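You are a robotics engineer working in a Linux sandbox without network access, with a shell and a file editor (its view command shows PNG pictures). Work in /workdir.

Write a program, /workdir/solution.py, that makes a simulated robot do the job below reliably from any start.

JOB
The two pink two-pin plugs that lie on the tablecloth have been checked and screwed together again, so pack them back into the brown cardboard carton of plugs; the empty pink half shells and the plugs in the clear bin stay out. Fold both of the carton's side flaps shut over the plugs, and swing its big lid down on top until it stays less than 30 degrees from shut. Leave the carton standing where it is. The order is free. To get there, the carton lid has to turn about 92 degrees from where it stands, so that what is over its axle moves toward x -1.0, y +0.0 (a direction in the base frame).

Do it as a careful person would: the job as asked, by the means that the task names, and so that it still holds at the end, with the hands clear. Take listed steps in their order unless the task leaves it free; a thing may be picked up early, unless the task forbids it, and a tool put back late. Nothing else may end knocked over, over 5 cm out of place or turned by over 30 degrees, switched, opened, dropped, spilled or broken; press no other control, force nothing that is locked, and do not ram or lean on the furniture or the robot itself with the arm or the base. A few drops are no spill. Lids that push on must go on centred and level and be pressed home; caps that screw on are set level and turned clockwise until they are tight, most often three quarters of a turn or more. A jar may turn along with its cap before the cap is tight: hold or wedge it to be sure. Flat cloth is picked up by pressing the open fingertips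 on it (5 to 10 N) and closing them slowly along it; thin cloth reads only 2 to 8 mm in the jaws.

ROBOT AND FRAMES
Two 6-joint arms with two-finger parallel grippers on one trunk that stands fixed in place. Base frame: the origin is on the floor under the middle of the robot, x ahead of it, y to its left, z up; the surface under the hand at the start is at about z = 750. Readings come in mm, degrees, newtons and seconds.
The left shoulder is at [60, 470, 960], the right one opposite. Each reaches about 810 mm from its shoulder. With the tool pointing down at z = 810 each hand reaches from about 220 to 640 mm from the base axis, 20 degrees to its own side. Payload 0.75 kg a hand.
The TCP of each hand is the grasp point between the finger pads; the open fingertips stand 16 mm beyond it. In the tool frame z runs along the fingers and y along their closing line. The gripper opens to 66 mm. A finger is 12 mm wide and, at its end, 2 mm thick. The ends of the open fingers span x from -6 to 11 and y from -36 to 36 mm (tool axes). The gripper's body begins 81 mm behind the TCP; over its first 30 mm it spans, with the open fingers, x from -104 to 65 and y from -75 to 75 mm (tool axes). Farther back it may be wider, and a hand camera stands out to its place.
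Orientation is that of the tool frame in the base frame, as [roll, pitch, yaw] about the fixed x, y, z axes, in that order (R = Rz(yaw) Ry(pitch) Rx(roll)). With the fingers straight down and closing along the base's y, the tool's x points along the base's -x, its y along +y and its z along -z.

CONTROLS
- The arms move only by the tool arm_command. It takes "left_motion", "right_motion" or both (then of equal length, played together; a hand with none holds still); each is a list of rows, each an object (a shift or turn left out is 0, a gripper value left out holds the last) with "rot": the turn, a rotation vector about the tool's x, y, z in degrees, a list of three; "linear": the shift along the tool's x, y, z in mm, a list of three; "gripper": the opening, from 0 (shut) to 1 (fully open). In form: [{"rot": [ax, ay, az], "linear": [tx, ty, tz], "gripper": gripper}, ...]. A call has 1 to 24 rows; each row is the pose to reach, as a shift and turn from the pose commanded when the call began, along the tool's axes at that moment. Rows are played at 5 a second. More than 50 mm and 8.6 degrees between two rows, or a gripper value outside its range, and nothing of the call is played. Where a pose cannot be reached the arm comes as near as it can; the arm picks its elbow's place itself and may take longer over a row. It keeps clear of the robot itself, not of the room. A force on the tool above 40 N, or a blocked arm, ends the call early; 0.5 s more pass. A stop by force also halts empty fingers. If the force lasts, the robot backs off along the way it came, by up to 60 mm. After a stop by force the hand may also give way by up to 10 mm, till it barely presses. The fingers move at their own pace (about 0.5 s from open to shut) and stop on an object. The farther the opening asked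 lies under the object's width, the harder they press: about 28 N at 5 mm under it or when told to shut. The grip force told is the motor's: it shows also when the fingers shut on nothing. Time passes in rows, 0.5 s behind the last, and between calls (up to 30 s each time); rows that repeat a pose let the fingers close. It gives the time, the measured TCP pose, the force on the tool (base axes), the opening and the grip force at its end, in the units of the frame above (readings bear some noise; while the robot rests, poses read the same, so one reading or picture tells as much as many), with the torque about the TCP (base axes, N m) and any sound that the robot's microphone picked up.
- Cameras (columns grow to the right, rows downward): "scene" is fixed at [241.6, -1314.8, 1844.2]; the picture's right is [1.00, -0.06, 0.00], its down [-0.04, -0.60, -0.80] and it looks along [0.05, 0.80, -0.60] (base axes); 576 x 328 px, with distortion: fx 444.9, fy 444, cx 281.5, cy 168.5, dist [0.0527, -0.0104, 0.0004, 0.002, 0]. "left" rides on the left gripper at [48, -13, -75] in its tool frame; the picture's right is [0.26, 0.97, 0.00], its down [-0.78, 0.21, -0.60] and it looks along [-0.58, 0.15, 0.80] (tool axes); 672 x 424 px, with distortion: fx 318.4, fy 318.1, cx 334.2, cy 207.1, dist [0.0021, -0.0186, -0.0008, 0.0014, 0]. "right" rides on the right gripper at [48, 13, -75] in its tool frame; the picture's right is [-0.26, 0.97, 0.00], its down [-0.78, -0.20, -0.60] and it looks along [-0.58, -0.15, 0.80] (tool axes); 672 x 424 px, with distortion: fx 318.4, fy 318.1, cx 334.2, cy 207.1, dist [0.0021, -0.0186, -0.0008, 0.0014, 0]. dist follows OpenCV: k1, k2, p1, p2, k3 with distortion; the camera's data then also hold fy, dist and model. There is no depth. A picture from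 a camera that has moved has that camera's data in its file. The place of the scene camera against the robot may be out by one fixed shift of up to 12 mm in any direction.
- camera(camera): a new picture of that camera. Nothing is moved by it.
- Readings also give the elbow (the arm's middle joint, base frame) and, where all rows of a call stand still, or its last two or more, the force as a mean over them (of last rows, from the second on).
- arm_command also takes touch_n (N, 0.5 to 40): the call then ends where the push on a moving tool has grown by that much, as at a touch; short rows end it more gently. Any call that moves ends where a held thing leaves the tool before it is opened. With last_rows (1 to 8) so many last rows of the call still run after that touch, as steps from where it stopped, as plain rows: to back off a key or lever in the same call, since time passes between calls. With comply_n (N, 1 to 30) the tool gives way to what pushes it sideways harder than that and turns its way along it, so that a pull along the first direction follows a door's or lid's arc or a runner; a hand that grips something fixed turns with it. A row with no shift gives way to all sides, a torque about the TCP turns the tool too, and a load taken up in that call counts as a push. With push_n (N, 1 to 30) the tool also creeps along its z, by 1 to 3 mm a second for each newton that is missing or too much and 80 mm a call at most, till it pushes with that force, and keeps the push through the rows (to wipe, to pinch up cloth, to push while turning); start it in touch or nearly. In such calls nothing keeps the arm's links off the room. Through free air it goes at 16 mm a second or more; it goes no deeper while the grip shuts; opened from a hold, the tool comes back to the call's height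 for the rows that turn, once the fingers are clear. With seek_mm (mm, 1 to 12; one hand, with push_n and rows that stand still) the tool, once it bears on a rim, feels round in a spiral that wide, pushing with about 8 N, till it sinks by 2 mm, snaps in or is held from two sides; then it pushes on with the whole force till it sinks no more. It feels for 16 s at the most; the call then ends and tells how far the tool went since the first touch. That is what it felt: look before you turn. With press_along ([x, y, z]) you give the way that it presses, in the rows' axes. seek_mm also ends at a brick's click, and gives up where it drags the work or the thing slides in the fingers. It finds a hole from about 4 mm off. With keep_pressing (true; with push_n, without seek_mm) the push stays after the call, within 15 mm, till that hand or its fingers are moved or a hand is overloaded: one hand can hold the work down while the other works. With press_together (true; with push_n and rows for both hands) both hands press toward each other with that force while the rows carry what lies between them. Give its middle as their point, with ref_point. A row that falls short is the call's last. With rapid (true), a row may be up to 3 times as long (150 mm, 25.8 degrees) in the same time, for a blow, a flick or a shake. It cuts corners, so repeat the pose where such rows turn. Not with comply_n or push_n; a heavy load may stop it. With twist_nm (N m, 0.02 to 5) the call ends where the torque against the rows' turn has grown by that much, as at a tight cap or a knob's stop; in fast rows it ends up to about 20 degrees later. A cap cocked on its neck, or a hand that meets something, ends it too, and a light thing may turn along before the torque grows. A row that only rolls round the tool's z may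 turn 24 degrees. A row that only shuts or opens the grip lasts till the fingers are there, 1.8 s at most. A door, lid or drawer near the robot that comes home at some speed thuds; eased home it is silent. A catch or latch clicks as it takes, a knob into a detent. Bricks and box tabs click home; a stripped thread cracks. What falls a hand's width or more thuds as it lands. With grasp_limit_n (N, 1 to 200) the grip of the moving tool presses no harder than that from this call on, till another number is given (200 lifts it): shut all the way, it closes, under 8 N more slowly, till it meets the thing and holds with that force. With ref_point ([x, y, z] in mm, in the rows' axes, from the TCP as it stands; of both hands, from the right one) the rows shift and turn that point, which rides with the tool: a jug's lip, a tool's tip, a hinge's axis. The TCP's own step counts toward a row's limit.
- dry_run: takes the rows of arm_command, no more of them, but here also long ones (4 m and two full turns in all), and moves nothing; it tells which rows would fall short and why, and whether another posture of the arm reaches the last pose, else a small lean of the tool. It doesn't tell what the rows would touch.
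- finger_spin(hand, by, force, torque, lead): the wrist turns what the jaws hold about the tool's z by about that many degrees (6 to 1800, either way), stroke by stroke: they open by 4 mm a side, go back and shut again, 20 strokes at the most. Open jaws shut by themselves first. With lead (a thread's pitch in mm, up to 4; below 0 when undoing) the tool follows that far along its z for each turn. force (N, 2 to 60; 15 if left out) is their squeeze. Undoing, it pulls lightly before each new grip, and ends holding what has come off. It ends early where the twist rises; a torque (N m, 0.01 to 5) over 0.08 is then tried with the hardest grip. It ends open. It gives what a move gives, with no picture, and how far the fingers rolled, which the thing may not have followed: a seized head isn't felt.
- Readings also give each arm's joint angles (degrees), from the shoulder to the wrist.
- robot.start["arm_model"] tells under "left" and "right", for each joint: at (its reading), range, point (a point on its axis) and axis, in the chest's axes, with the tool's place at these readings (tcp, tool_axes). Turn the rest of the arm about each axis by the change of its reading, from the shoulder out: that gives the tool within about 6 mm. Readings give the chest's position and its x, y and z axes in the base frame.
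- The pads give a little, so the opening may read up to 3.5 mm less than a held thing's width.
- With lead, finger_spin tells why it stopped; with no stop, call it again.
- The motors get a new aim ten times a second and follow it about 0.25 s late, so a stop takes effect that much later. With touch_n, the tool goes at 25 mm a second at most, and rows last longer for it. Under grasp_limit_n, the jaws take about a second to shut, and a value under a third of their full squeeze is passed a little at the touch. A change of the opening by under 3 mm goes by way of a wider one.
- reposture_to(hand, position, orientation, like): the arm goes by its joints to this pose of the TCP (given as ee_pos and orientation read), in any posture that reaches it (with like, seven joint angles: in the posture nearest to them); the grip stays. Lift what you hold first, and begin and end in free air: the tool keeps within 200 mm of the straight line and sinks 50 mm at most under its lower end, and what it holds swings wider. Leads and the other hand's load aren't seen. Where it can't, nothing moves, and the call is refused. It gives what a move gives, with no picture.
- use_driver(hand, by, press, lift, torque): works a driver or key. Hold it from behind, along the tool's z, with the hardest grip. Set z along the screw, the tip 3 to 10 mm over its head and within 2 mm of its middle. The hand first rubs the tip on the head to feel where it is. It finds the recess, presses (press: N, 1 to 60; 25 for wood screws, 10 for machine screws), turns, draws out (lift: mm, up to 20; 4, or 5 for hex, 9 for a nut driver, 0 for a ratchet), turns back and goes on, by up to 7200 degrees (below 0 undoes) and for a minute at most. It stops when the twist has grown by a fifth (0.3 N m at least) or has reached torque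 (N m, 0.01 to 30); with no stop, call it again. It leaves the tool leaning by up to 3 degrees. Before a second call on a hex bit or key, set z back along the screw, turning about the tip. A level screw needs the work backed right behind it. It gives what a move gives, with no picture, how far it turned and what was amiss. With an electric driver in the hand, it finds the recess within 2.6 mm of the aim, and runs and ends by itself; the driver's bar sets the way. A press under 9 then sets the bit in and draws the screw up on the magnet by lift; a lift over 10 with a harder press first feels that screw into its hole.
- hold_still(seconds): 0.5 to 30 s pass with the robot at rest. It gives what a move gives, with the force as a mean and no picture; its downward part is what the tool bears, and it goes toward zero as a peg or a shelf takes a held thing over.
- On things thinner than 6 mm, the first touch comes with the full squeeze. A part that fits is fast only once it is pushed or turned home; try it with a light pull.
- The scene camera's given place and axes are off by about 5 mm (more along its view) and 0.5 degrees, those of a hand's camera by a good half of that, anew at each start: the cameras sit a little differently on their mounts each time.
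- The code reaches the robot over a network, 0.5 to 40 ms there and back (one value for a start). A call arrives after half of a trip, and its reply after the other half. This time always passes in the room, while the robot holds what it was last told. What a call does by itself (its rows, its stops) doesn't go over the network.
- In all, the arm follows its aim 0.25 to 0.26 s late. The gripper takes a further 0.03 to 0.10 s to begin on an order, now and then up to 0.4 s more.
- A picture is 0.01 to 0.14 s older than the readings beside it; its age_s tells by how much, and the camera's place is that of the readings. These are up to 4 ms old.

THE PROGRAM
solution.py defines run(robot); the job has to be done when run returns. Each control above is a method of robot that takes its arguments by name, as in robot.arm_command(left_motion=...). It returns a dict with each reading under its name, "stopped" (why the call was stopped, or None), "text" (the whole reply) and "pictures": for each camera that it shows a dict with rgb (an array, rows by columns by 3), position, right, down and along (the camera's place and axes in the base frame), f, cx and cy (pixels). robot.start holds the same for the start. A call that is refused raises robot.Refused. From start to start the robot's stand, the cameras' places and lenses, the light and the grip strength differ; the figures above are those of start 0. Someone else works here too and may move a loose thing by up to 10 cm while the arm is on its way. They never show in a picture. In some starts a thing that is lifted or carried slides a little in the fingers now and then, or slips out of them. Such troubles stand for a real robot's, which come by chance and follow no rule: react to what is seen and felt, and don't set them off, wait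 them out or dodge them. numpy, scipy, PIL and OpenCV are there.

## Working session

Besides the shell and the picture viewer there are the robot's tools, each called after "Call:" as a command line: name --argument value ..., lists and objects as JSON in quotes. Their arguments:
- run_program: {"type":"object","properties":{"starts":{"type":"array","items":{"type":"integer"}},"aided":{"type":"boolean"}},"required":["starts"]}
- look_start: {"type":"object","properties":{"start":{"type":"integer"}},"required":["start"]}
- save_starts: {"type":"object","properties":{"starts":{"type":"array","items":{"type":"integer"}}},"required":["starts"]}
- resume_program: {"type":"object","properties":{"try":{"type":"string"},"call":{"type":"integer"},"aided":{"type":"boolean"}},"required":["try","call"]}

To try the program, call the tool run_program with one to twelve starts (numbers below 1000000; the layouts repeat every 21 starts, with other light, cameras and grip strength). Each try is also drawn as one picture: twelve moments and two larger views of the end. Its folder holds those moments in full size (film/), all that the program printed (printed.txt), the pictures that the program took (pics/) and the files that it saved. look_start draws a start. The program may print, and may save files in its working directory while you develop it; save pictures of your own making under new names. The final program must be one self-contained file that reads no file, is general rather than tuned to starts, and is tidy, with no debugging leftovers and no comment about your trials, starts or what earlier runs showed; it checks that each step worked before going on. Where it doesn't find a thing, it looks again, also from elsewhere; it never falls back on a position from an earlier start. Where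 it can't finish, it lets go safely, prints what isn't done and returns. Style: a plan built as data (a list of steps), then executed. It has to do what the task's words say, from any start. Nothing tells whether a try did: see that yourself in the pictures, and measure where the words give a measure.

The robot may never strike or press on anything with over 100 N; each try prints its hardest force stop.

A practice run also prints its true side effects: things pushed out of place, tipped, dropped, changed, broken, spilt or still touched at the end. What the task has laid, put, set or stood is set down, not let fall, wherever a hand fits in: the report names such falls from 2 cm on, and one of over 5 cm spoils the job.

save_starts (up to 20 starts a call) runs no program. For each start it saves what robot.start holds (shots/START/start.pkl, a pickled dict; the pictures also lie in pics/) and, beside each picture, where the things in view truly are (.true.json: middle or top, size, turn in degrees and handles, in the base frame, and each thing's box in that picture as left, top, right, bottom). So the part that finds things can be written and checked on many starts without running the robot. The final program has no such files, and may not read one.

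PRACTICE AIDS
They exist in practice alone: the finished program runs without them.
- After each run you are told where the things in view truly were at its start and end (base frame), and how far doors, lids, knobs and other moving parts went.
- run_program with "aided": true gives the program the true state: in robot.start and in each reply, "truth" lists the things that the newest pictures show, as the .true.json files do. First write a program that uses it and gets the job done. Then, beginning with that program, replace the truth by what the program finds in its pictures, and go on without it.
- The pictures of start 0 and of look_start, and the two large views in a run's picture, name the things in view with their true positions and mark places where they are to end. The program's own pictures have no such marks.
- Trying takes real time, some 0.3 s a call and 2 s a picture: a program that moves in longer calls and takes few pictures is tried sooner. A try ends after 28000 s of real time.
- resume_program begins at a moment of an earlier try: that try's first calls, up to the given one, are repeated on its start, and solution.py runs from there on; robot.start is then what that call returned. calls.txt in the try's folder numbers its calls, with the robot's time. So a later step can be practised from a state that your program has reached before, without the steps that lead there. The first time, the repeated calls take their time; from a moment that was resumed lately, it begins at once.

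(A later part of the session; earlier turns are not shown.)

Call:
run_program --starts '[45,46,47,48,49,50]' --aided true

```text
start 45: the program ran to its end; ended at 230 s after 132 calls; force stops 0; side effects: none; picture: runs/015_start45/film.png
truly, at the start (base frame, mm): upper-row plug middle [450.0, -272.0, 754.0], turned 0.0 degrees; upper-row plug middle [350.0, -272.0, 754.0], turned 0.0 degrees; narrow carton flap middle [454.0, -147.0, 863.0], turned to 103.2 degrees (shut 0.0, open 120.0); wide carton flap middle [453.0, 49.0, 868.0], turned to 105.4 degrees (shut 0.0, open 120.0); carton lid middle [528.0, -47.0, 900.0], turned to 106.6 degrees (shut 0.0, open 150.0); carton lock tab middle [391.0, -59.0, 843.0], turned to 165.1 degrees (shut 0.0, open 120.0); new pink plug middle [429.0, 18.0, 795.0], turned -90.0 degrees; new pink plug middle [429.0, -10.0, 795.0], turned -90.0 degrees; new pink plug middle [429.0, -38.0, 795.0], turned -90.0 degrees; new pink plug middle [430.0, -66.0, 795.0], turned -90.0 degrees; new pink plug middle [430.0, -95.0, 795.0], turned -90.0 degrees; cardboard divider middle [453.0, -51.0, 786.0], turned -90.0 degrees; plug carton middle [454.0, -50.0, 796.0], turned -90.0 degrees; new pink plug middle [430.0, -124.0, 795.0], turned -90.0 degrees; plug cover middle [350.0, -272.0, 762.0], turned 0.0 degrees; plug pin middle [344.0, -249.0, 757.0], turned 0.0 degrees
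truly, at the end (base frame, mm): upper-row plug middle [428.0, -82.0, 807.0], turned -92.0 degrees; narrow carton flap middle [455.0, -119.0, 842.0], turned to -0.0 degrees (shut 0.0, open 120.0); wide carton flap middle [454.0, 15.0, 842.0], turned to -0.0 degrees (shut 0.0, open 120.0); carton lid middle [454.0, -48.0, 858.0], turned to 13.3 degrees (shut 0.0, open 150.0); carton lock tab middle [392.0, -59.0, 843.0], turned to 165.1 degrees (shut 0.0, open 120.0); new pink plug middle [430.0, 18.0, 795.0], turned -90.0 degrees; plug cover middle [435.0, -29.0, 815.0], turned -91.0 degrees; new pink plug middle [431.0, -124.0, 795.0], turned -90.0 degrees; plug cover middle [428.0, -82.0, 815.0], turned -91.0 degrees; new pink plug middle [430.0, -10.0, 795.0], turned -90.0 degrees; new pink plug middle [431.0, -95.0, 795.0], turned -90.0 degrees; new pink plug middle [430.0, -38.0, 795.0], turned -90.0 degrees; plug pin middle [451.0, -76.0, 809.0], turned -92.0 degrees; new pink plug middle [430.0, -66.0, 795.0], turned -90.0 degrees; cardboard divider middle [454.0, -51.0, 786.0], turned -90.0 degrees; plug carton middle [455.0, -50.0, 796.0], turned -90.0 degrees
truly, parts that move: narrow carton flap turns from 0 (shut) to 120 (open) degrees: 103.2 at the start, -0 to 103.2 on the way, -0 at the end; wide carton flap turns from 0 (shut) to 120 (open) degrees: 105.4 at the start, -0 to 105.4 on the way, -0 at the end; carton lid turns from 0 (shut) to 150 (open) degrees: 106.6 at the start, 13.2 to 106.7 on the way, 13.3 at the end; carton lock tab turns from 0 (shut) to 120 (open) degrees: 165.1 at the start, 165.1 to 165.1 on the way, 165.1 at the end; red wire root turns from -90 (shut) to 90 (open) degrees: -0 at the start, -0 to -0 on the way, -0 at the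 end; terminal screw turns from 720 (shut) to 0 (open) degrees: 720 at the start, 720 to 720 on the way, 720 at the end; red wire turns from -90 (shut) to 90 (open) degrees: -0 at the start, -0 to -0 on the way, -0 at the end
INJECT move to [ 350.  -369.7] yaw -23
pack the first plug: the plug is not where it was
INJECT carton belief off by [-44.5  -9.4   0.    1.1]
Done: both plugs are packed, the flaps are folded and the lid is shut.

start 46: the program ran to its end; ended at 222 s after 127 calls; force stops 0; side effects: none; picture: runs/015_start46/film.png
truly, at the start (base frame, mm): upper-row plug middle [450.0, -222.0, 754.0], turned 0.0 degrees; upper-row plug middle [350.0, -222.0, 754.0], turned 0.0 degrees; narrow carton flap middle [454.0, -97.0, 863.0], turned to 103.2 degrees (shut 0.0, open 120.0); wide carton flap middle [453.0, 99.0, 868.0], turned to 105.4 degrees (shut 0.0, open 120.0); carton lid middle [528.0, 2.0, 900.0], turned to 106.6 degrees (shut 0.0, open 150.0); carton lock tab middle [391.0, -9.0, 843.0], turned to 165.1 degrees (shut 0.0, open 120.0); new pink plug middle [429.0, 68.0, 795.0], turned -90.0 degrees; new pink plug middle [429.0, 40.0, 795.0], turned -90.0 degrees; new pink plug middle [429.0, 12.0, 795.0], turned -90.0 degrees; new pink plug middle [430.0, -16.0, 795.0], turned -90.0 degrees; new pink plug middle [430.0, -45.0, 795.0], turned -90.0 degrees; cardboard divider middle [453.0, -1.0, 786.0], turned -90.0 degrees; plug carton middle [454.0, 0.0, 796.0], turned -90.0 degrees; new pink plug middle [430.0, -74.0, 795.0], turned -90.0 degrees; plug cover middle [350.0, -222.0, 762.0], turned 0.0 degrees; plug pin middle [344.0, -199.0, 757.0], turned 0.0 degrees
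truly, at the end (base frame, mm): upper-row plug middle [432.0, -27.0, 807.0], turned -90.0 degrees; upper-row plug middle [430.0, 24.0, 807.0], turned -89.0 degrees; narrow carton flap middle [456.0, -70.0, 842.0], turned to -0.0 degrees (shut 0.0, open 120.0); wide carton flap middle [455.0, 64.0, 842.0], turned to -0.0 degrees (shut 0.0, open 120.0); carton lid middle [455.0, 2.0, 858.0], turned to 13.3 degrees (shut 0.0, open 150.0); carton lock tab middle [392.0, -9.0, 843.0], turned to 165.1 degrees (shut 0.0, open 120.0); new pink plug middle [432.0, -77.0, 795.0], turned -90.0 degrees; new pink plug middle [432.0, 72.0, 795.0], turned -85.0 degrees; plug cover middle [430.0, 24.0, 815.0], turned -89.0 degrees; plug cover middle [432.0, -27.0, 815.0], turned -90.0 degrees; new pink plug middle [432.0, -48.0, 795.0], turned -90.0 degrees; new pink plug middle [431.0, 42.0, 795.0], turned -89.0 degrees; new pink plug middle [431.0, -16.0, 795.0], turned -90.0 degrees; new pink plug middle [432.0, 14.0, 795.0], turned -90.0 degrees; plug carton middle [456.0, 0.0, 796.0], turned -90.0 degrees
truly, parts that move: narrow carton flap turns from 0 (shut) to 120 (open) degrees: 103.2 at the start, -0 to 103.2 on the way, -0 at the end; wide carton flap turns from 0 (shut) to 120 (open) degrees: 105.4 at the start, -0 to 105.4 on the way, -0 at the end; carton lid turns from 0 (shut) to 150 (open) degrees: 106.6 at the start, 13.1 to 106.7 on the way, 13.3 at the end; carton lock tab turns from 0 (shut) to 120 (open) degrees: 165.1 at the start, 165.1 to 165.1 on the way, 165.1 at the end
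INJECT move to [ 264.3 -240.1] yaw -79
pack the first plug: the plug is not where it was
INJECT carton belief off by [ 7.6  9.7  0.  -1.8]
Done: both plugs are packed, the flaps are folded and the lid is shut.

start 47: the program ran to its end; ended at 234 s after 128 calls; force stops 0; side effects: none; picture: runs/015_start47/film.png
truly, at the start (base frame, mm): upper-row plug middle [450.0, -172.0, 754.0], turned 0.0 degrees; upper-row plug middle [350.0, -172.0, 754.0], turned 0.0 degrees; narrow carton flap middle [454.0, -47.0, 863.0], turned to 103.2 degrees (shut 0.0, open 120.0); wide carton flap middle [453.0, 149.0, 868.0], turned to 105.4 degrees (shut 0.0, open 120.0); carton lid middle [528.0, 52.0, 900.0], turned to 106.6 degrees (shut 0.0, open 150.0); carton lock tab middle [391.0, 41.0, 843.0], turned to 165.1 degrees (shut 0.0, open 120.0); new pink plug middle [429.0, 118.0, 795.0], turned -90.0 degrees; new pink plug middle [429.0, 90.0, 795.0], turned -90.0 degrees; new pink plug middle [429.0, 62.0, 795.0], turned -90.0 degrees; plug cover middle [350.0, -172.0, 762.0], turned 0.0 degrees; new pink plug middle [430.0, 34.0, 795.0], turned -90.0 degrees; new pink plug middle [430.0, -24.0, 795.0], turned -90.0 degrees; plug pin middle [344.0, -149.0, 757.0], turned 0.0 degrees; plug pin middle [356.0, -149.0, 757.0], turned 0.0 degrees; new pink plug middle [430.0, 5.0, 795.0], turned -90.0 degrees; cardboard divider middle [453.0, 49.0, 786.0], turned -90.0 degrees
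truly, at the end (base frame, mm): upper-row plug middle [430.0, 18.0, 807.0], turned -89.0 degrees; upper-row plug middle [432.0, 71.0, 807.0], turned -90.0 degrees; narrow carton flap middle [455.0, -20.0, 842.0], turned to -0.0 degrees (shut 0.0, open 120.0); wide carton flap middle [454.0, 114.0, 842.0], turned to -0.0 degrees (shut 0.0, open 120.0); carton lid middle [455.0, 52.0, 858.0], turned to 13.3 degrees (shut 0.0, open 150.0); carton lock tab middle [392.0, 40.0, 843.0], turned to 165.1 degrees (shut 0.0, open 120.0); new pink plug middle [431.0, 117.0, 795.0], turned -90.0 degrees; new pink plug middle [431.0, -25.0, 795.0], turned -90.0 degrees; plug cover middle [430.0, 18.0, 815.0], turned -89.0 degrees; plug cover middle [432.0, 71.0, 815.0], turned -89.0 degrees; new pink plug middle [431.0, 89.0, 795.0], turned -90.0 degrees; new pink plug middle [431.0, 4.0, 795.0], turned -90.0 degrees; new pink plug middle [431.0, 61.0, 795.0], turned -90.0 degrees; new pink plug middle [431.0, 33.0, 795.0], turned -90.0 degrees; plug carton middle [455.0, 49.0, 796.0], turned -90.0 degrees
truly, parts that move: narrow carton flap turns from 0 (shut) to 120 (open) degrees: 103.2 at the start, -0 to 103.2 on the way, -0 at the end; wide carton flap turns from 0 (shut) to 120 (open) degrees: 105.4 at the start, -0 to 105.4 on the way, -0 at the end; carton lid turns from 0 (shut) to 150 (open) degrees: 106.6 at the start, 13.1 to 106.7 on the way, 13.3 at the end; carton lock tab turns from 0 (shut) to 120 (open) degrees: 165.1 at the start, 165.1 to 165.1 on the way, 165.1 at the end
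INJECT carton belief off by [-41.1  -5.2   0.    8.2]
INJECT move to [ 404.3 -225.6] yaw -170
pack the second plug: the plug is not where it was
Done: both plugs are packed, the flaps are folded and the lid is shut.

start 48: the program ran to its end; ended at 220 s after 129 calls; force stops 0; side effects: none; picture: runs/015_start48/film.png
truly, at the start (base frame, mm): upper-row plug middle [450.0, -272.0, 754.0], turned 0.0 degrees; upper-row plug middle [350.0, -272.0, 754.0], turned 0.0 degrees; narrow carton flap middle [454.0, -147.0, 863.0], turned to 103.2 degrees (shut 0.0, open 120.0); wide carton flap middle [453.0, 49.0, 868.0], turned to 105.4 degrees (shut 0.0, open 120.0); carton lid middle [528.0, -47.0, 900.0], turned to 106.6 degrees (shut 0.0, open 150.0); carton lock tab middle [391.0, -59.0, 843.0], turned to 165.1 degrees (shut 0.0, open 120.0); new pink plug middle [429.0, 18.0, 795.0], turned -90.0 degrees; new pink plug middle [429.0, -10.0, 795.0], turned -90.0 degrees; new pink plug middle [429.0, -38.0, 795.0], turned -90.0 degrees; new pink plug middle [430.0, -66.0, 795.0], turned -90.0 degrees; new pink plug middle [430.0, -95.0, 795.0], turned -90.0 degrees; new pink plug middle [430.0, -124.0, 795.0], turned -90.0 degrees; cardboard divider middle [453.0, -51.0, 786.0], turned -90.0 degrees; plug carton middle [454.0, -50.0, 796.0], turned -90.0 degrees; plug cover middle [350.0, -272.0, 762.0], turned 0.0 degrees; plug pin middle [344.0, -249.0, 757.0], turned 0.0 degrees
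truly, at the end (base frame, mm): upper-row plug middle [430.0, -77.0, 807.0], turned -91.0 degrees; upper-row plug middle [429.0, -26.0, 807.0], turned -90.0 degrees; narrow carton flap middle [455.0, -119.0, 842.0], turned to -0.0 degrees (shut 0.0, open 120.0); wide carton flap middle [454.0, 15.0, 842.0], turned to -0.0 degrees (shut 0.0, open 120.0); carton lid middle [454.0, -47.0, 858.0], turned to 13.3 degrees (shut 0.0, open 150.0); carton lock tab middle [392.0, -59.0, 843.0], turned to 165.1 degrees (shut 0.0, open 120.0); new pink plug middle [430.0, 19.0, 795.0], turned -90.0 degrees; new pink plug middle [431.0, -124.0, 795.0], turned -90.0 degrees; plug cover middle [429.0, -26.0, 815.0], turned -90.0 degrees; plug cover middle [430.0, -77.0, 815.0], turned -91.0 degrees; new pink plug middle [431.0, -11.0, 795.0], turned -90.0 degrees; new pink plug middle [431.0, -94.0, 795.0], turned -90.0 degrees; plug pin middle [453.0, -83.0, 809.0], turned -90.0 degrees; plug pin middle [453.0, -71.0, 809.0], turned -90.0 degrees; new pink plug middle [430.0, -67.0, 795.0], turned -90.0 degrees; new pink plug middle [431.0, -38.0, 795.0], turned -90.0 degrees
truly, parts that move: narrow carton flap turns from 0 (shut) to 120 (open) degrees: 103.2 at the start, -0 to 103.2 on the way, -0 at the end; wide carton flap turns from 0 (shut) to 120 (open) degrees: 105.4 at the start, -0 to 105.4 on the way, -0 at the end; carton lid turns from 0 (shut) to 150 (open) degrees: 106.6 at the start, 13.1 to 106.7 on the way, 13.3 at the end; carton lock tab turns from 0 (shut) to 120 (open) degrees: 165.1 at the start, 165.1 to 165.1 on the way, 165.1 at the end; red wire root turns from -90 (shut) to 90 (open) degrees: -0 at the start, -0 to -0 on the way, -0 at the end
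INJECT move to [ 311.5 -301.7] yaw 69
pack the first plug: the plug is not where it was
INJECT carton belief off by [-31.3  32.1   0.    3.3]
Done: both plugs are packed, the flaps are folded and the lid is shut.

start 49: the program ran to its end; ended at 220 s after 128 calls; force stops 0; side effects: none; picture: runs/015_start49/film.png
truly, at the start (base frame, mm): upper-row plug middle [450.0, -222.0, 754.0], turned 0.0 degrees; upper-row plug middle [350.0, -222.0, 754.0], turned 0.0 degrees; narrow carton flap middle [454.0, -97.0, 863.0], turned to 103.2 degrees (shut 0.0, open 120.0); wide carton flap middle [453.0, 99.0, 868.0], turned to 105.4 degrees (shut 0.0, open 120.0); carton lid middle [528.0, 2.0, 900.0], turned to 106.6 degrees (shut 0.0, open 150.0); carton lock tab middle [391.0, -9.0, 843.0], turned to 165.1 degrees (shut 0.0, open 120.0); new pink plug middle [429.0, 68.0, 795.0], turned -90.0 degrees; plug cover middle [350.0, -222.0, 762.0], turned 0.0 degrees; new pink plug middle [429.0, 40.0, 795.0], turned -90.0 degrees; plug pin middle [344.0, -199.0, 757.0], turned 0.0 degrees; new pink plug middle [430.0, -74.0, 795.0], turned -90.0 degrees; new pink plug middle [429.0, 12.0, 795.0], turned -90.0 degrees; plug pin middle [356.0, -199.0, 757.0], turned 0.0 degrees; new pink plug middle [430.0, -16.0, 795.0], turned -90.0 degrees; new pink plug middle [430.0, -45.0, 795.0], turned -90.0 degrees; plug cover middle [450.0, -222.0, 762.0], turned 0.0 degrees
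truly, at the end (base frame, mm): upper-row plug middle [434.0, -28.0, 807.0], turned -90.0 degrees; upper-row plug middle [432.0, 24.0, 807.0], turned -90.0 degrees; narrow carton flap middle [456.0, -70.0, 842.0], turned to -0.0 degrees (shut 0.0, open 120.0); wide carton flap middle [455.0, 64.0, 842.0], turned to -0.0 degrees (shut 0.0, open 120.0); carton lid middle [455.0, 2.0, 858.0], turned to 13.3 degrees (shut 0.0, open 150.0); carton lock tab middle [392.0, -9.0, 843.0], turned to 165.1 degrees (shut 0.0, open 120.0); new pink plug middle [432.0, 74.0, 795.0], turned -87.0 degrees; new pink plug middle [432.0, -74.0, 795.0], turned -90.0 degrees; plug cover middle [434.0, -28.0, 815.0], turned -90.0 degrees; plug cover middle [432.0, 24.0, 815.0], turned -90.0 degrees; new pink plug middle [432.0, 45.0, 795.0], turned -88.0 degrees; new pink plug middle [432.0, -45.0, 795.0], turned -90.0 degrees; new pink plug middle [431.0, -17.0, 795.0], turned -90.0 degrees; new pink plug middle [433.0, 14.0, 795.0], turned -90.0 degrees; plug carton middle [456.0, -1.0, 796.0], turned -90.0 degrees
truly, parts that move: narrow carton flap turns from 0 (shut) to 120 (open) degrees: 103.2 at the start, -0 to 103.2 on the way, -0 at the end; wide carton flap turns from 0 (shut) to 120 (open) degrees: 105.4 at the start, -0 to 105.4 on the way, -0 at the end; carton lid turns from 0 (shut) to 150 (open) degrees: 106.6 at the start, 13.1 to 106.7 on the way, 13.3 at the end; carton lock tab turns from 0 (shut) to 120 (open) degrees: 165.1 at the start, 165.1 to 165.1 on the way, 165.1 at the end
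INJECT move to [ 283.  -269.2] yaw -28
pack the first plug: the plug is not where it was
INJECT carton belief off by [-6.6 40.5  0.   3.5]
Done: both plugs are packed, the flaps are folded and the lid is shut.

start 50: the program ran to its end; ended at 223 s after 127 calls; force stops 0; side effects: none; picture: runs/015_start50/film.png
truly, at the start (base frame, mm): upper-row plug middle [450.0, -172.0, 754.0], turned 0.0 degrees; upper-row plug middle [350.0, -172.0, 754.0], turned 0.0 degrees; narrow carton flap middle [454.0, -47.0, 863.0], turned to 103.2 degrees (shut 0.0, open 120.0); wide carton flap middle [453.0, 149.0, 868.0], turned to 105.4 degrees (shut 0.0, open 120.0); carton lid middle [528.0, 53.0, 900.0], turned to 106.6 degrees (shut 0.0, open 150.0); carton lock tab middle [391.0, 41.0, 843.0], turned to 165.1 degrees (shut 0.0, open 120.0); new pink plug middle [429.0, 90.0, 795.0], turned -90.0 degrees; new pink plug middle [429.0, 118.0, 795.0], turned -90.0 degrees; new pink plug middle [429.0, 62.0, 795.0], turned -90.0 degrees; new pink plug middle [430.0, 34.0, 795.0], turned -90.0 degrees; new pink plug middle [430.0, 5.0, 795.0], turned -90.0 degrees; plug cover middle [350.0, -172.0, 762.0], turned 0.0 degrees; plug pin middle [344.0, -149.0, 757.0], turned 0.0 degrees; new pink plug middle [430.0, -24.0, 795.0], turned -90.0 degrees; plug pin middle [356.0, -149.0, 757.0], turned 0.0 degrees; cardboard divider middle [453.0, 49.0, 786.0], turned -90.0 degrees
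truly, at the end (base frame, mm): upper-row plug middle [431.0, 17.0, 807.0], turned -90.0 degrees; upper-row plug middle [428.0, 71.0, 807.0], turned -89.0 degrees; narrow carton flap middle [456.0, -20.0, 842.0], turned to -0.0 degrees (shut 0.0, open 120.0); wide carton flap middle [455.0, 114.0, 842.0], turned to -0.0 degrees (shut 0.0, open 120.0); carton lid middle [455.0, 52.0, 858.0], turned to 13.3 degrees (shut 0.0, open 150.0); carton lock tab middle [392.0, 41.0, 843.0], turned to 165.1 degrees (shut 0.0, open 120.0); new pink plug middle [431.0, -24.0, 795.0], turned -90.0 degrees; plug cover middle [431.0, 17.0, 815.0], turned -90.0 degrees; new pink plug middle [431.0, 118.0, 795.0], turned -90.0 degrees; plug cover middle [428.0, 71.0, 815.0], turned -89.0 degrees; new pink plug middle [431.0, 3.0, 795.0], turned -89.0 degrees; new pink plug middle [431.0, 90.0, 795.0], turned -90.0 degrees; new pink plug middle [431.0, 32.0, 795.0], turned -91.0 degrees; new pink plug middle [431.0, 61.0, 795.0], turned -89.0 degrees; plug carton middle [456.0, 50.0, 796.0], turned -90.0 degrees
truly, parts that move: narrow carton flap turns from 0 (shut) to 120 (open) degrees: 103.2 at the start, -0 to 103.2 on the way, -0 at the end; wide carton flap turns from 0 (shut) to 120 (open) degrees: 105.4 at the start, -0 to 105.4 on the way, -0 at the end; carton lid turns from 0 (shut) to 150 (open) degrees: 106.6 at the start, 13 to 106.7 on the way, 13.3 at the end; carton lock tab turns from 0 (shut) to 120 (open) degrees: 165.1 at the start, 165.1 to 165.1 on the way, 165.1 at the end
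INJECT move to [ 324.1 -229.1] yaw 20
pack the first plug: the plug is not where it was
INJECT carton belief off by [-53.5 -46.8   0.    8.3]
Done: both plugs are packed, the flaps are folded and the lid is shut.
```

```bash
cd /workdir; for r in runs/015_*; do echo "## $r"; grep -n -E "INJECT|moved|None| pink |^choose|STOP" $r/notes.txt | cut -c1-170; done
```

```text
## runs/015_start45
8:#4 see left still q0.99 n252 [4.3 2.9] C [457.4 -48.8 750.   -0.5] ang [105.1 105.4 106.7] off [-0.1 -0.2 -0.   4.1  0.   0.4] {'worked': None}
11:#6 see left still q0.97 n258 [3.4 2.6] C [455.2 -44.7 749.6  -0.3] ang [104.4 105.8 105.4] off [-0.8 -0.1 -0.1  4.7  0.6 -0.7] {'worked': None}
15:#8 see left still q0.79 n267 [3.8 2. ] C [455.2 -44.3 749.6  -0.1] ang [103.2 104.3 104.2] off [-1.1 -0.2 -0.1  5.   0.6 -1.2] {'worked': None}
17:#12 see left still q0.89 n324 [10.2  9.2] C [452.3 -48.2 749.9   0.3] ang [104.2 106.7 101.9] off [-1.4 -0.  -0.   4.7  0.5 -1.9] {'worked': None}
19:#15 see left still q0.81 n203 [7.5 5.4] C [453.5 -47.9 750.9   0.2] ang [102.1 106.6 104.9] off [-1.3  0.1 -0.1  4.9  0.5 -1.6] {'worked': None}
23:#17 see left still q0.92 n261 [2.4 1.5] C [453.4 -47.8 750.2   0.2] ang [104.4 106.9 103.6] off [-1.3  0.   0.   4.9  0.4 -1.6] {'worked': None}
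28:#20 see right still q0.99 n222 [4.1 0.3] C [449.4 -50.8 750.3  -0.2] ang [104.4 107.2 105.8] off [ 0.4 -0.5  0.1  1.3  0.  -3.9] {'worked': None}
31:#22 see right still q0.98 n265 [1.  0.5] C [449.8 -50.5 750.1  -0.2] ang [100.3 107.8 105.6] off [ 0.1 -0.5  0.   1.5  0.3 -4.3] {'worked': None}
35:#24 see right still q0.88 n313 [4.7 1.4] C [447.8 -51.7 750.4  -0.4] ang [ 96.3 105.7 109.5] off [-0.1 -0.5 -0.1  1.5  0.5 -4.3] {'worked': None}
39:#27 see right still q0.93 n325 [2.9 0.5] C [447.5 -51.2 751.3  -0.5] ang [101.5 110.4 107.4] off [-0.1 -0.4 -0.3  1.6  0.8 -4.1] {'worked': None}
42:#29 see right still q0.87 n247 [7.6 3. ] C [448.9 -49.6 751.3  -0.4] ang [101.9 110.4 106.1] off [-0.2 -0.3 -0.1  1.7  0.5 -4.3] {'worked': None}
46:#31 see right still q0.85 n229 [18.8 13.2] C [450.8 -49.1 750.8  -0.1] ang [101.5 111.5 107.2] off [-0.2 -0.1 -0.   1.7  0.3 -4.7] {'worked': None}
51:choose right cost 0.0 gap 66 room 32.7 tip(C) [-102.6 -208.8    7. ] z [-0.0, 0.34, -0.94] bend 116
62:PRINT INJECT move to [ 350.  -369.7] yaw -23
73:choose right cost 0.0 gap 66 room 32.7 tip(C) [-102.6 -208.8    7. ] z [-0.0, 0.34, -0.94] bend 116
79:choose right cost 0.0 gap 66 room 32.2 tip(C) [  -1.4 -208.7    7. ] z [0.01, 0.34, -0.94] bend 94
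91:PRINT INJECT carton belief off by [-44.5  -9.4   0.    1.1]
92:choose right cost 1.2 gap 37 room 7.4 tip(C) [-9.2 24.  57.7] z [0.34, 0.01, -0.94] bend 62
100:#67 see left moved q0.78 n153 [539.7   0.6] C [450.5 -50.9 750.7   0. ] ang [102.8 111.5 106.1] off [-1.5  0.1  0.1  4.9  0.4 -1.6] {'learn': False}
101:choose right cost 1.2 gap 37 room 7.4 tip(C) [-9.2 24.  57.7] z [0.34, 0.01, -0.94] bend 50
121:#79 pink [(5, 41, 537)]
126:choose right cost 0.0 gap 66 room 147.6 tip(C) [ -90.2 -323.9    7. ] z [0.32, -0.13, -0.94] bend 128
137:choose right cost 0.0 gap 37 room 6.9 tip(C) [-12.1 -28.1  60.8] z [0.34, 0.0, -0.94] bend 66
157:#102 pink [(-50, -15, 335), (4, 41, 551)]
159:choose right cost 1.2 gap 0 room 23.1 tip(C) [ -9.  -64.5  86. ] z [0.31, 0.25, -0.92] bend 85
167:  #108 STOP None ['heard: thud']
177:choose left cost 1.2 gap 0 room 29.6 tip(C) [-9.  64.5 86. ] z [0.31, -0.25, -0.92] bend 62
184:  #118 STOP None ['heard: thud']
192:choose right cost 17.7 gap 0 room 13.0 tip(C) [-20.7 -30.  107.4] z [0.09, 0.57, -0.82] bend 41
## runs/015_start46
8:#4 see left still q0.99 n238 [0.8 0.3] C [455.1  -7.  749.7  -0.5] ang [104.7 104.8 106.8] off [-0.1  0.  -0.1  0.9  0.1 -0.8] {'worked': None}
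11:#6 see left still q0.97 n261 [2.7 0.6] C [453.2  -3.8 749.5  -0.2] ang [104.  106.1 106.1] off [-0.8  0.  -0.1  1.3  0.3 -2. ] {'worked': None}
15:#8 see left still q0.87 n279 [4.9 4.2] C [455.1  -1.6 749.9  -0.4] ang [103.2 103.5 105.7] off [-0.7 -0.3 -0.2  1.5 -0.3 -1.6] {'worked': None}
17:#11 see left still q0.89 n314 [11.2  6.8] C [452.   -3.5 749.   -0.2] ang [104.3 105.1 104.7] off [-0.8  0.  -0.1  1.4 -0.2 -2. ] {'worked': None}
21:#13 see left still q0.95 n277 [2.2 1.1] C [451.6  -1.7 749.2  -0.2] ang [104.3 104.5 105.8] off [-0.8 -0.  -0.1  1.4 -0.1 -1.9] {'worked': None}
23:#15 see left still q0.83 n199 [5.1 4.8] C [452.2  -1.9 749.6  -0.2] ang [103.8 106.5 105.2] off [-0.7 -0.  -0.2  1.4 -0.1 -1.9] {'worked': None}
29:#18 see right still q0.98 n237 [5.6 1.9] C [452.8  -2.  749.4  -0.2] ang [103.8 107.  106.2] off [ 0.5  0.1 -0.3  2.2 -2.5  4.2] {'worked': None}
32:#20 see right still q0.98 n261 [2.3 1.6] C [453.8  -1.3 749.2  -0. ] ang [100.  107.2 105.7] off [ 0.4 -0.3 -0.5  2.1 -2.5  4.2] {'worked': None}
35:#22 see right still q0.90 n282 [16.4  5.3] C [460.1   3.  748.1   0.7] ang [101.3 107.  109.5] off [ 0.1 -0.   0.1  1.6 -3.3  3.5] {'worked': None}
38:#25 see right still q0.89 n330 [8.4 7.5] C [459.4   2.6 747.8   0.6] ang [102.5 110.2 106.7] off [ 0.1  0.3  0.5  1.7 -3.5  3.5] {'worked': None}
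40:#27 see right still q0.90 n249 [2.6 0.8] C [460.3   3.8 747.9   0.6] ang [102.9 110.2 105.2] off [ 0.1  0.4  0.6  1.7 -3.6  3.4] {'worked': None}
42:#29 see right still q0.88 n219 [3.9 3.5] C [460.7   4.1 748.3   0.7] ang [101.7 109.6 106.5] off [ 0.   0.4  0.5  1.7 -3.6  3.3] {'worked': None}
47:choose right cost 0.0 gap 66 room 32.8 tip(C) [-104.5 -208.2    7. ] z [0.0, 0.34, -0.94] bend 108
58:PRINT INJECT move to [ 264.3 -240.1] yaw -79
70:choose right cost 0.0 gap 66 room 32.8 tip(C) [-104.5 -208.2    7. ] z [0.0, 0.34, -0.94] bend 108
76:choose right cost 0.0 gap 66 room 92.0 tip(C) [-194.3 -252.6    7. ] z [0.07, -0.34, -0.94] bend 99
87:choose right cost 0.0 gap 37 room 7.1 tip(C) [-10.5  24.   59.2] z [0.35, -0.0, -0.94] bend 17
107:#71 pink [(7, 37, 341)]
112:choose right cost 0.0 gap 66 room 32.4 tip(C) [  -4.5 -208.3    7. ] z [0.0, 0.34, -0.94] bend 85
124:choose right cost 0.0 gap 37 room 5.7 tip(C) [-11.1 -28.   58. ] z [0.34, 0.01, -0.94] bend 46
144:#95 pink [(-44, -8, 407), (7, 36, 323)]
146:choose right cost 1.2 gap 0 room 23.2 tip(C) [ -9.  -64.5  86. ] z [0.31, 0.25, -0.92] bend 71
154:  #101 STOP None ['heard: thud']
163:choose left cost 1.2 gap 0 room 29.3 tip(C) [-9.  64.5 86. ] z [0.31, -0.25, -0.92] bend 74
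171:  #111 STOP None ['heard: thud']
179:PRINT INJECT carton belief off by [ 7.6  9.7  0.  -1.8]
180:choose left cost 16.4 gap 0 room 9.6 tip(C) [-25.6  50.  108.1] z [0.09, -0.57, -0.82] bend 21
183:#118 see right moved q0.98 n235 [92.   0.6] C [461.6   3.1 748.2   0.5] ang [  0.    0.  106.3] off [ 0.   0.3  0.5  1.7 -3.6  3.3] {'learn': False}
184:choose left cost 16.4 gap 0 room 9.6 tip(C) [-25.6  50.  108.1] z [0.09, -0.57, -0.82] bend 27
## runs/015_start47
8:#4 see left still q0.99 n240 [1.5 0.7] C [456.9  47.4 749.4  -0.2] ang [105.  105.4 106.5] off [ 0.3  0.2 -0.1 -1.5 -0.1 -0.6] {'worked': None}
11:#6 see left still q0.98 n250 [0.4 0.3] C [455.9  47.3 749.6  -0.1] ang [104.5 106.4 106. ] off [ 0.3  0.3 -0.1 -1.6 -0.2 -0.7] {'worked': None}
15:#8 see left still q0.86 n276 [9.8 5.2] C [461.3  48.5 749.3  -0.5] ang [103.4 106.1 105. ] off [ 0.5 -0.2 -0.2 -1.4 -0.5 -0.1] {'worked': None}
17:#11 see left still q0.89 n318 [10.2  6.7] C [458.5  44.6 749.   -0.2] ang [104.5 106.4 102.6] off [ 0.3  0.1 -0.2 -1.6 -0.5 -0.7] {'worked': None}
21:#13 see left still q0.92 n266 [3.1 1.6] C [457.2  46.1 748.9  -0.1] ang [104.5 104.7 105.1] off [ 0.3  0.2 -0.  -1.5 -0.5 -0.7] {'worked': None}
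23:#15 see left still q0.82 n204 [8.4 5.9] C [457.2  45.6 749.7  -0.1] ang [103.4 106.4 105.2] off [ 0.3  0.2 -0.1 -1.5 -0.6 -0.6] {'worked': None}
28:#18 see right still q0.98 n239 [0.9 0.3] C [455.7  44.  749.4  -0.3] ang [103.4 107.5 106.3] off [-0.   0.  -0.1  0.3  0.2 -1.2] {'worked': None}
31:#20 see right still q0.98 n259 [3.2 2.2] C [455.   43.  749.   -0.4] ang [100.6 107.9 105.8] off [-0.4 -0.1 -0.3  0.5  0.6 -1.5] {'worked': None}
34:#22 see right still q0.90 n309 [9.  2.8] C [453.1  41.5 748.7  -0.7] ang [ 96.5 105.6 109.2] off [-0.7 -0.4 -0.3  0.5  0.8 -1.6] {'worked': None}
37:#25 see right still q0.91 n323 [3.4 1.5] C [453.4  42.9 749.8  -0.7] ang [101.8 110.  106.8] off [-0.6 -0.4 -0.1  0.6  0.5 -1.4] {'worked': None}
39:#27 see right still q0.94 n263 [7.  2.3] C [454.6  45.2 750.1  -0.6] ang [102.8 110.  105.3] off [-0.6 -0.3 -0.   0.7  0.3 -1.6] {'worked': None}
41:#29 see right still q0.84 n239 [15.4 12.4] C [456.3  45.8 749.7  -0.4] ang [101.3 110.5 106.1] off [-0.6 -0.3 -0.1  0.5  0.2 -1.9] {'worked': None}
46:choose right cost 0.0 gap 66 room 32.9 tip(C) [-103.8 -207.2    7. ] z [-0.0, 0.34, -0.94] bend 103
57:PRINT INJECT carton belief off by [-41.1  -5.2   0.    8.2]
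58:choose right cost 0.0 gap 37 room 5.9 tip(C) [-12.2  23.9  59.7] z [0.35, -0.0, -0.94] bend 19
64:#44 see left moved q0.82 n164 [785.2   0.5] C [455.9  44.5 749.7  -0.2] ang [102.7 110.5 105.7] off [ 0.3  0.2  0.  -1.5 -0.6 -0.5] {'learn': False}
65:choose right cost 2.0 gap 37 room 1.8 tip(C) [-12.2  22.5  62.4] z [0.35, 0.19, -0.92] bend 22
83:#55 pink [(6, 39, 403)]
88:choose right cost 0.0 gap 66 room 31.7 tip(C) [  -4.  -206.3    7. ] z [-0.0, 0.34, -0.94] bend 82
100:PRINT INJECT move to [ 404.3 -225.6] yaw -170
112:choose right cost 0.0 gap 66 room 31.7 tip(C) [  -4.  -206.3    7. ] z [-0.0, 0.34, -0.94] bend 82
120:choose right cost 0.0 gap 66 room 72.0 tip(C) [ -66.6 -272.1    7. ] z [-0.34, -0.06, -0.94] bend 59
132:choose right cost 0.0 gap 37 room 6.0 tip(C) [ -9.4 -28.   58.9] z [0.35, -0.0, -0.94] bend 27
154:#98 pink [(-50, -11, 397), (6, 41, 408)]
156:choose right cost 1.2 gap 0 room 23.0 tip(C) [ -9.  -64.5  86. ] z [0.31, 0.25, -0.92] bend 63
164:  #104 STOP None ['heard: thud']
173:choose left cost 1.2 gap 0 room 29.3 tip(C) [-9.  64.5 86. ] z [0.31, -0.25, -0.92] bend 83
181:  #114 STOP None ['heard: thud']
191:choose left cost 15.7 gap 0 room 9.6 tip(C) [-25.6  50.  108.1] z [0.09, -0.57, -0.82] bend 39
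## runs/015_start48
8:#4 see left still q0.98 n224 [3.6 1.4] C [447.9 -52.6 748.3   0.2] ang [104.7 105.6 106.6] off [ 0.3  0.4 -0.1 -2.2  0.7  0.1] {'worked': None}
11:#6 see left still q0.96 n244 [0.4 0.3] C [447.2 -54.4 748.4   0.1] ang [104.2 106.8 106.3] off [ 0.5  0.4 -0.1 -2.6  0.6  0.5] {'worked': None}
14:#8 see left still q0.87 n278 [4.1 1.3] C [451.9 -54.1 747.9  -0.3] ang [103.  103.6 104.8] off [ 0.8  0.4  0.1 -2.5  0.2  1.1] {'worked': None}
17:#11 see left still q0.93 n320 [8.1 6.4] C [451.9 -56.6 748.4  -0.2] ang [103.9 106.7 102. ] off [ 0.6  0.4  0.3 -2.7 -0.1  0.9] {'worked': None}
19:#14 see left still q0.84 n215 [10.2  8.4] C [453.6 -57.4 749.6  -0.3] ang [102.2 106.2 105.2] off [ 0.7  0.4  0.2 -2.6 -0.1  1.3] {'worked': None}
22:#16 see left still q0.94 n257 [2.5 1.5] C [453.7 -57.  748.9  -0.4] ang [104.1 106.5 104.1] off [ 0.7  0.4  0.2 -2.6 -0.2  1.3] {'worked': None}
27:#19 see right still q0.98 n243 [1.9 1.1] C [455.1 -56.2 748.8  -0.2] ang [104.  107.5 105.9] off [ 0.5  0.1 -0.1 -1.6 -1.2 -1.1] {'worked': None}
30:#21 see right still q0.98 n260 [2.2 1.7] C [456.9 -54.8 748.7  -0. ] ang [100.4 108.3 105. ] off [ 0.8 -0.1 -0.1 -1.8 -1.4 -0.8] {'worked': None}
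34:#23 see right still q0.86 n298 [6.6 1.1] C [456.7 -55.2 748.3  -0.1] ang [ 97.4 105.7 107.6] off [ 0.4 -0.3  0.3 -1.8 -2.1 -1.1] {'worked': None}
39:#26 see right still q0.89 n315 [1.  0.8] C [456.9 -54.8 748.4  -0.1] ang [101.8 109.1 105.6] off [ 0.3 -0.3  0.3 -1.7 -2.2 -1.2] {'worked': None}
41:#28 see right still q0.91 n259 [8.8 3.1] C [458.6 -52.9 748.5   0. ] ang [102.8 109.1 105. ] off [ 0.4 -0.2  0.4 -1.6 -2.4 -1.4] {'worked': None}
45:#30 see right still q0.85 n233 [11.   6.7] C [460.  -52.6 748.1   0.3] ang [101.6 109.7 105.7] off [ 0.4 -0.2  0.4 -1.6 -2.5 -1.6] {'worked': None}
50:choose right cost 0.0 gap 66 room 33.7 tip(C) [-105.7 -208.7    7. ] z [0.0, 0.34, -0.94] bend 115
61:PRINT INJECT move to [ 311.5 -301.7] yaw 69
71:choose right cost 0.0 gap 66 room 33.7 tip(C) [-105.7 -208.7    7. ] z [0.0, 0.34, -0.94] bend 115
77:choose right cost 0.0 gap 66 room 69.3 tip(C) [-142.9 -234.     7. ] z [0.13, 0.32, -0.94] bend 129
88:choose right cost 0.0 gap 37 room 6.4 tip(C) [-12.6  23.9  60.7] z [0.34, 0.0, -0.94] bend 48
108:#71 pink [(4, 38, 369)]
113:choose right cost 0.0 gap 66 room 32.7 tip(C) [  -5.6 -208.8    7. ] z [0.0, 0.34, -0.94] bend 92
125:choose right cost 0.0 gap 37 room 5.8 tip(C) [-10.5 -28.   58.5] z [0.34, -0.0, -0.94] bend 64
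145:#95 pink [(-47, -8, 445), (4, 36, 358)]
147:PRINT INJECT carton belief off by [-31.3  32.1   0.    3.3]
148:choose right cost 1.2 gap 0 room 23.0 tip(C) [ -9.  -64.5  86. ] z [0.31, 0.25, -0.92] bend 83
152:#99 see left moved q0.96 n233 [686.1   2.1] C [459.2 -53.9 748.3   0.3] ang [103.6 108.8 105.5] off [ 1.4  0.4  0.3 -2.6 -0.2  1.3] {'learn': False}
153:choose right cost 1.2 gap 0 room 22.9 tip(C) [ -9.  -64.5  86. ] z [0.31, 0.25, -0.92] bend 84
161:  #105 STOP None ['heard: thud']
170:choose left cost 1.2 gap 0 room 29.0 tip(C) [-9.  64.5 86. ] z [0.31, -0.25, -0.92] bend 59
177:  #115 STOP None ['heard: thud']
185:choose right cost 17.8 gap 0 room 13.0 tip(C) [-20.7 -30.  107.4] z [0.09, 0.57, -0.82] bend 37
## runs/015_start49
7:#4 see left still q0.97 n243 [1.6 0.8] C [449.9   2.6 750.4  -0.1] ang [104.6 105.  106.4] off [ 0.1 -0.   0.1  1.9  1.  -2. ] {'worked': None}
10:#6 see left still q0.97 n265 [2.7 1.4] C [448.3   7.5 750.    0.2] ang [104.2 105.6 106. ] off [-0.4  0.  -0.   2.4  1.4 -3. ] {'worked': None}
13:#8 see left still q0.86 n290 [8.7 2.2] C [454.8   6.9 748.9  -0.1] ang [103.5 102.6 108.9] off [-0.6 -0.   0.1  3.2  1.2 -3.2] {'worked': None}
16:#12 see left still q0.94 n338 [10.2  9.5] C [452.5   2.3 749.4   0.3] ang [106.  107.1 104.1] off [-0.9  0.2  0.1  3.   1.1 -3.9] {'worked': None}
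19:#14 see left still q0.96 n278 [2.6 2.3] C [452.    3.7 749.3   0.2] ang [106.  104.6 106.1] off [-0.9  0.2  0.2  3.   1.2 -3.8] {'worked': None}
22:#16 see left still q0.81 n204 [17.4 14.3] C [453.8   3.5 751.3   0.1] ang [103.5 106.2 105.9] off [-0.8  0.2 -0.1  3.1  1.3 -3.5] {'worked': None}
27:#19 see right still q0.98 n244 [4.7 1.9] C [453.8   2.8 750.7   0.1] ang [103.2 106.9 106.6] off [ 0.9  0.  -0.3 -2.3 -1.  -0.3] {'worked': None}
30:#21 see right still q0.97 n263 [6.4 5.1] C [451.8   0.4 750.   -0.2] ang [100.3 107.4 105.8] off [ 2.  -0.1 -0.5 -3.2 -0.4  1.5] {'worked': None}
33:#23 see right still q0.89 n315 [12.7  8. ] C [455.2   2.7 749.1   0.3] ang [ 99.8 106.  106. ] off [ 1.5 -0.1  0.  -3.2 -1.8  0.8] {'worked': None}
36:#26 see right still q0.88 n310 [7.6 4.9] C [455.3   1.2 747.4   0.4] ang [102.  108.2 105.8] off [ 1.3 -0.1  0.  -3.2 -1.8  0.5] {'worked': None}
38:#28 see right still q0.94 n269 [5.7 1.7] C [456.    1.8 747.2   0.4] ang [102.5 108.2 105. ] off [ 1.4 -0.3 -0.  -3.1 -1.8  0.4] {'worked': None}
41:#30 see right still q0.84 n232 [17.6 15.5] C [457.6   2.6 747.2   0.7] ang [101.4 108.6 106. ] off [ 1.4 -0.3 -0.3 -3.3 -1.8  0.1] {'worked': None}
46:choose right cost 0.0 gap 66 room 33.0 tip(C) [-105.1 -208.5    7. ] z [0.0, 0.34, -0.94] bend 109
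57:PRINT INJECT move to [ 283.  -269.2] yaw -28
68:choose right cost 0.0 gap 66 room 33.0 tip(C) [-105.1 -208.5    7. ] z [0.0, 0.34, -0.94] bend 109
74:choose right cost 0.0 gap 66 room 92.2 tip(C) [-164.3 -280.     7. ] z [0.3, -0.16, -0.94] bend 124
85:PRINT INJECT carton belief off by [-6.6 40.5  0.   3.5]
86:choose right cost 2.0 gap 37 room 2.9 tip(C) [-10.4  22.5  62.3] z [0.34, 0.2, -0.92] bend 30
93:#65 see left moved q0.85 n215 [599.    2.1] C [457.7   2.5 747.6   0.6] ang [102.2 107.2 106.4] off [-0.6 -0.2 -0.4  3.   1.1 -3.9] {'learn': False}
94:choose right cost 0.0 gap 37 room 7.6 tip(C) [-10.4  23.9  59.6] z [0.34, 0.01, -0.94] bend 22
113:#75 pink [(7, 37, 381)]
118:choose right cost 0.0 gap 66 room 32.7 tip(C) [  -5.  -209.1    7. ] z [0.0, 0.34, -0.94] bend 87
130:choose right cost 0.0 gap 37 room 8.8 tip(C) [ -6.4 -27.8  61.7] z [0.35, -0.01, -0.94] bend 46
150:#98 pink [(-47, -16, 459), (7, 36, 378)]
152:choose right cost 1.2 gap 0 room 23.1 tip(C) [ -9.  -64.5  86. ] z [0.31, 0.25, -0.92] bend 73
161:  #104 STOP None ['heard: thud']
170:choose left cost 1.2 gap 0 room 29.5 tip(C) [-9.  64.5 86. ] z [0.31, -0.25, -0.92] bend 75
178:  #114 STOP None ['heard: thud']
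186:choose left cost 16.3 gap 0 room 9.6 tip(C) [-25.6  50.  108.1] z [0.09, -0.57, -0.82] bend 30
## runs/015_start50
8:#4 see left still q0.99 n232 [0.9 0.3] C [452.5  43.4 749.6  -0.8] ang [104.8 104.9 107. ] off [-0.2  0.2 -0.1  0.6 -0.1  2.5] {'worked': None}
11:#6 see left still q0.94 n248 [1.5 0.3] C [450.6  46.2 749.3  -0.5] ang [105.  106.9 107.2] off [-0.7  0.2 -0.1  0.8  0.1  1.6] {'worked': None}
15:#8 see left still q0.87 n282 [6.7 3.6] C [455.   47.4 749.2  -0.8] ang [103.9 104.  105.7] off [-0.6 -0.2 -0.2  1.1 -0.3  2. ] {'worked': None}
19:#11 see left still q0.96 n401 [2.3 1.1] C [453.4  45.7 748.9  -0.6] ang [104.1  90.7 107.5] off [-0.8  0.  -0.1  1.  -0.3  1.7] {'worked': None}
23:#13 see left still q0.84 n248 [2.9 1.6] C [452.5  46.7 748.5  -0.6] ang [104.1  90.1 106. ] off [-0.7  0.  -0.1  1.  -0.3  1.7] {'worked': None}
25:#15 see left still q0.85 n181 [17.8  9.9] C [452.3  45.4 749.7  -0.5] ang [102.7  85.2 106.4] off [-0.7 -0.1 -0.3  1.  -0.1  1.7] {'worked': None}
29:#17 see right still q0.87 n193 [2.6 1.3] C [452.8  45.6 749.3  -0.5] ang [102.7  86.  107. ] off [ 0.6  0.4 -0.3  0.2 -1.2 -3.3] {'worked': None}
32:#19 see right still q0.86 n230 [2.6 1.8] C [454.4  47.  749.2  -0.3] ang [ 99.7  87.2 107.4] off [ 0.6 -0.  -0.5  0.1 -1.4 -3.4] {'worked': None}
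35:#21 see right still q0.88 n307 [12.6  8.8] C [459.6  51.4 748.8   0.4] ang [ 99.4  89.8 106.4] off [ 0.6 -0.2 -0.1 -0.9 -2.7 -3.9] {'worked': None}
38:#24 see right still q0.78 n260 [25.1 23.9] C [459.8  50.4 747.6   0.5] ang [102.3  89.9 102.3] off [ 0.7  0.   0.2 -1.  -2.9 -4. ] {'worked': None}
40:#27 see right None q0.68 n152 [130.3  55.3] C [459.8  50.4 747.6   0.5] ang [102.3  89.9 102.3] off [ 0.7  0.   0.2 -1.  -2.9 -4. ] {'worked': None}
42:#29 see right still q0.86 n219 [4.3 3.4] C [460.2  51.  748.    0.5] ang [103.9  90.  103.5] off [ 0.6 -0.   0.2 -0.8 -2.9 -4. ] {'worked': None}
45:#31 see right still q0.87 n247 [11.4  5.5] C [460.2  51.  747.9   0.5] ang [103.9  95.2 104.5] off [ 0.7 -0.2 -0.  -0.8 -2.8 -4. ] {'worked': None}
49:choose right cost 0.0 gap 66 room 33.0 tip(C) [-105.5 -208.6    7. ] z [0.0, 0.34, -0.94] bend 102
60:PRINT INJECT move to [ 324.1 -229.1] yaw 20
71:choose right cost 0.0 gap 66 room 33.0 tip(C) [-105.5 -208.6    7. ] z [0.0, 0.34, -0.94] bend 102
77:choose right cost 0.0 gap 66 room 93.3 tip(C) [-127.6 -276.3    7. ] z [0.32, 0.11, -0.94] bend 120
89:choose right cost 2.0 gap 37 room 1.8 tip(C) [-11.3  22.6  61.9] z [0.34, 0.2, -0.92] bend 13
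109:#72 pink [(3, 33, 293)]
114:choose right cost 0.0 gap 66 room 32.4 tip(C) [  -5.2 -208.6    7. ] z [0.0, 0.34, -0.94] bend 80
126:choose right cost 1.3 gap 37 room 6.4 tip(C) [-10.6 -32.   60. ] z [0.34, -0.0, -0.94] bend 24
144:#92 pink [(-51, -21, 374), (3, 33, 294)]
146:choose right cost 1.2 gap 0 room 22.4 tip(C) [ -9.  -64.5  86. ] z [0.31, 0.25, -0.92] bend 60
153:  #98 STOP None ['heard: thud']
161:PRINT INJECT carton belief off by [-53.5 -46.8   0.    8.3]
162:choose left cost 1.2 gap 0 room 29.1 tip(C) [-9.  64.5 86. ] z [0.31, -0.25, -0.92] bend 84
167:#106 see right moved q0.86 n183 [2122.     0.9] C [460.8  50.  747.8   0.7] ang [  0.   95.5 107.3] off [ 0.7 -0.2 -0.  -0.8 -2.8 -4.1] {'learn': False}
168:choose left cost 1.2 gap 0 room 30.8 tip(C) [-9.  64.5 86. ] z [0.31, -0.25, -0.92] bend 84
171:#109 see right None q0.37 n89 [] C [460.8  50.  747.8   0.7] ang [  0.   95.5 107.3] off [ 0.7 -0.2 -0.  -0.8 -2.8 -4.1] {'learn': False}
177:  #113 STOP None ['heard: thud']
187:choose left cost 15.6 gap 0 room 9.6 tip(C) [-25.6  50.  108.1] z [0.09, -0.57, -0.82] bend 40
```

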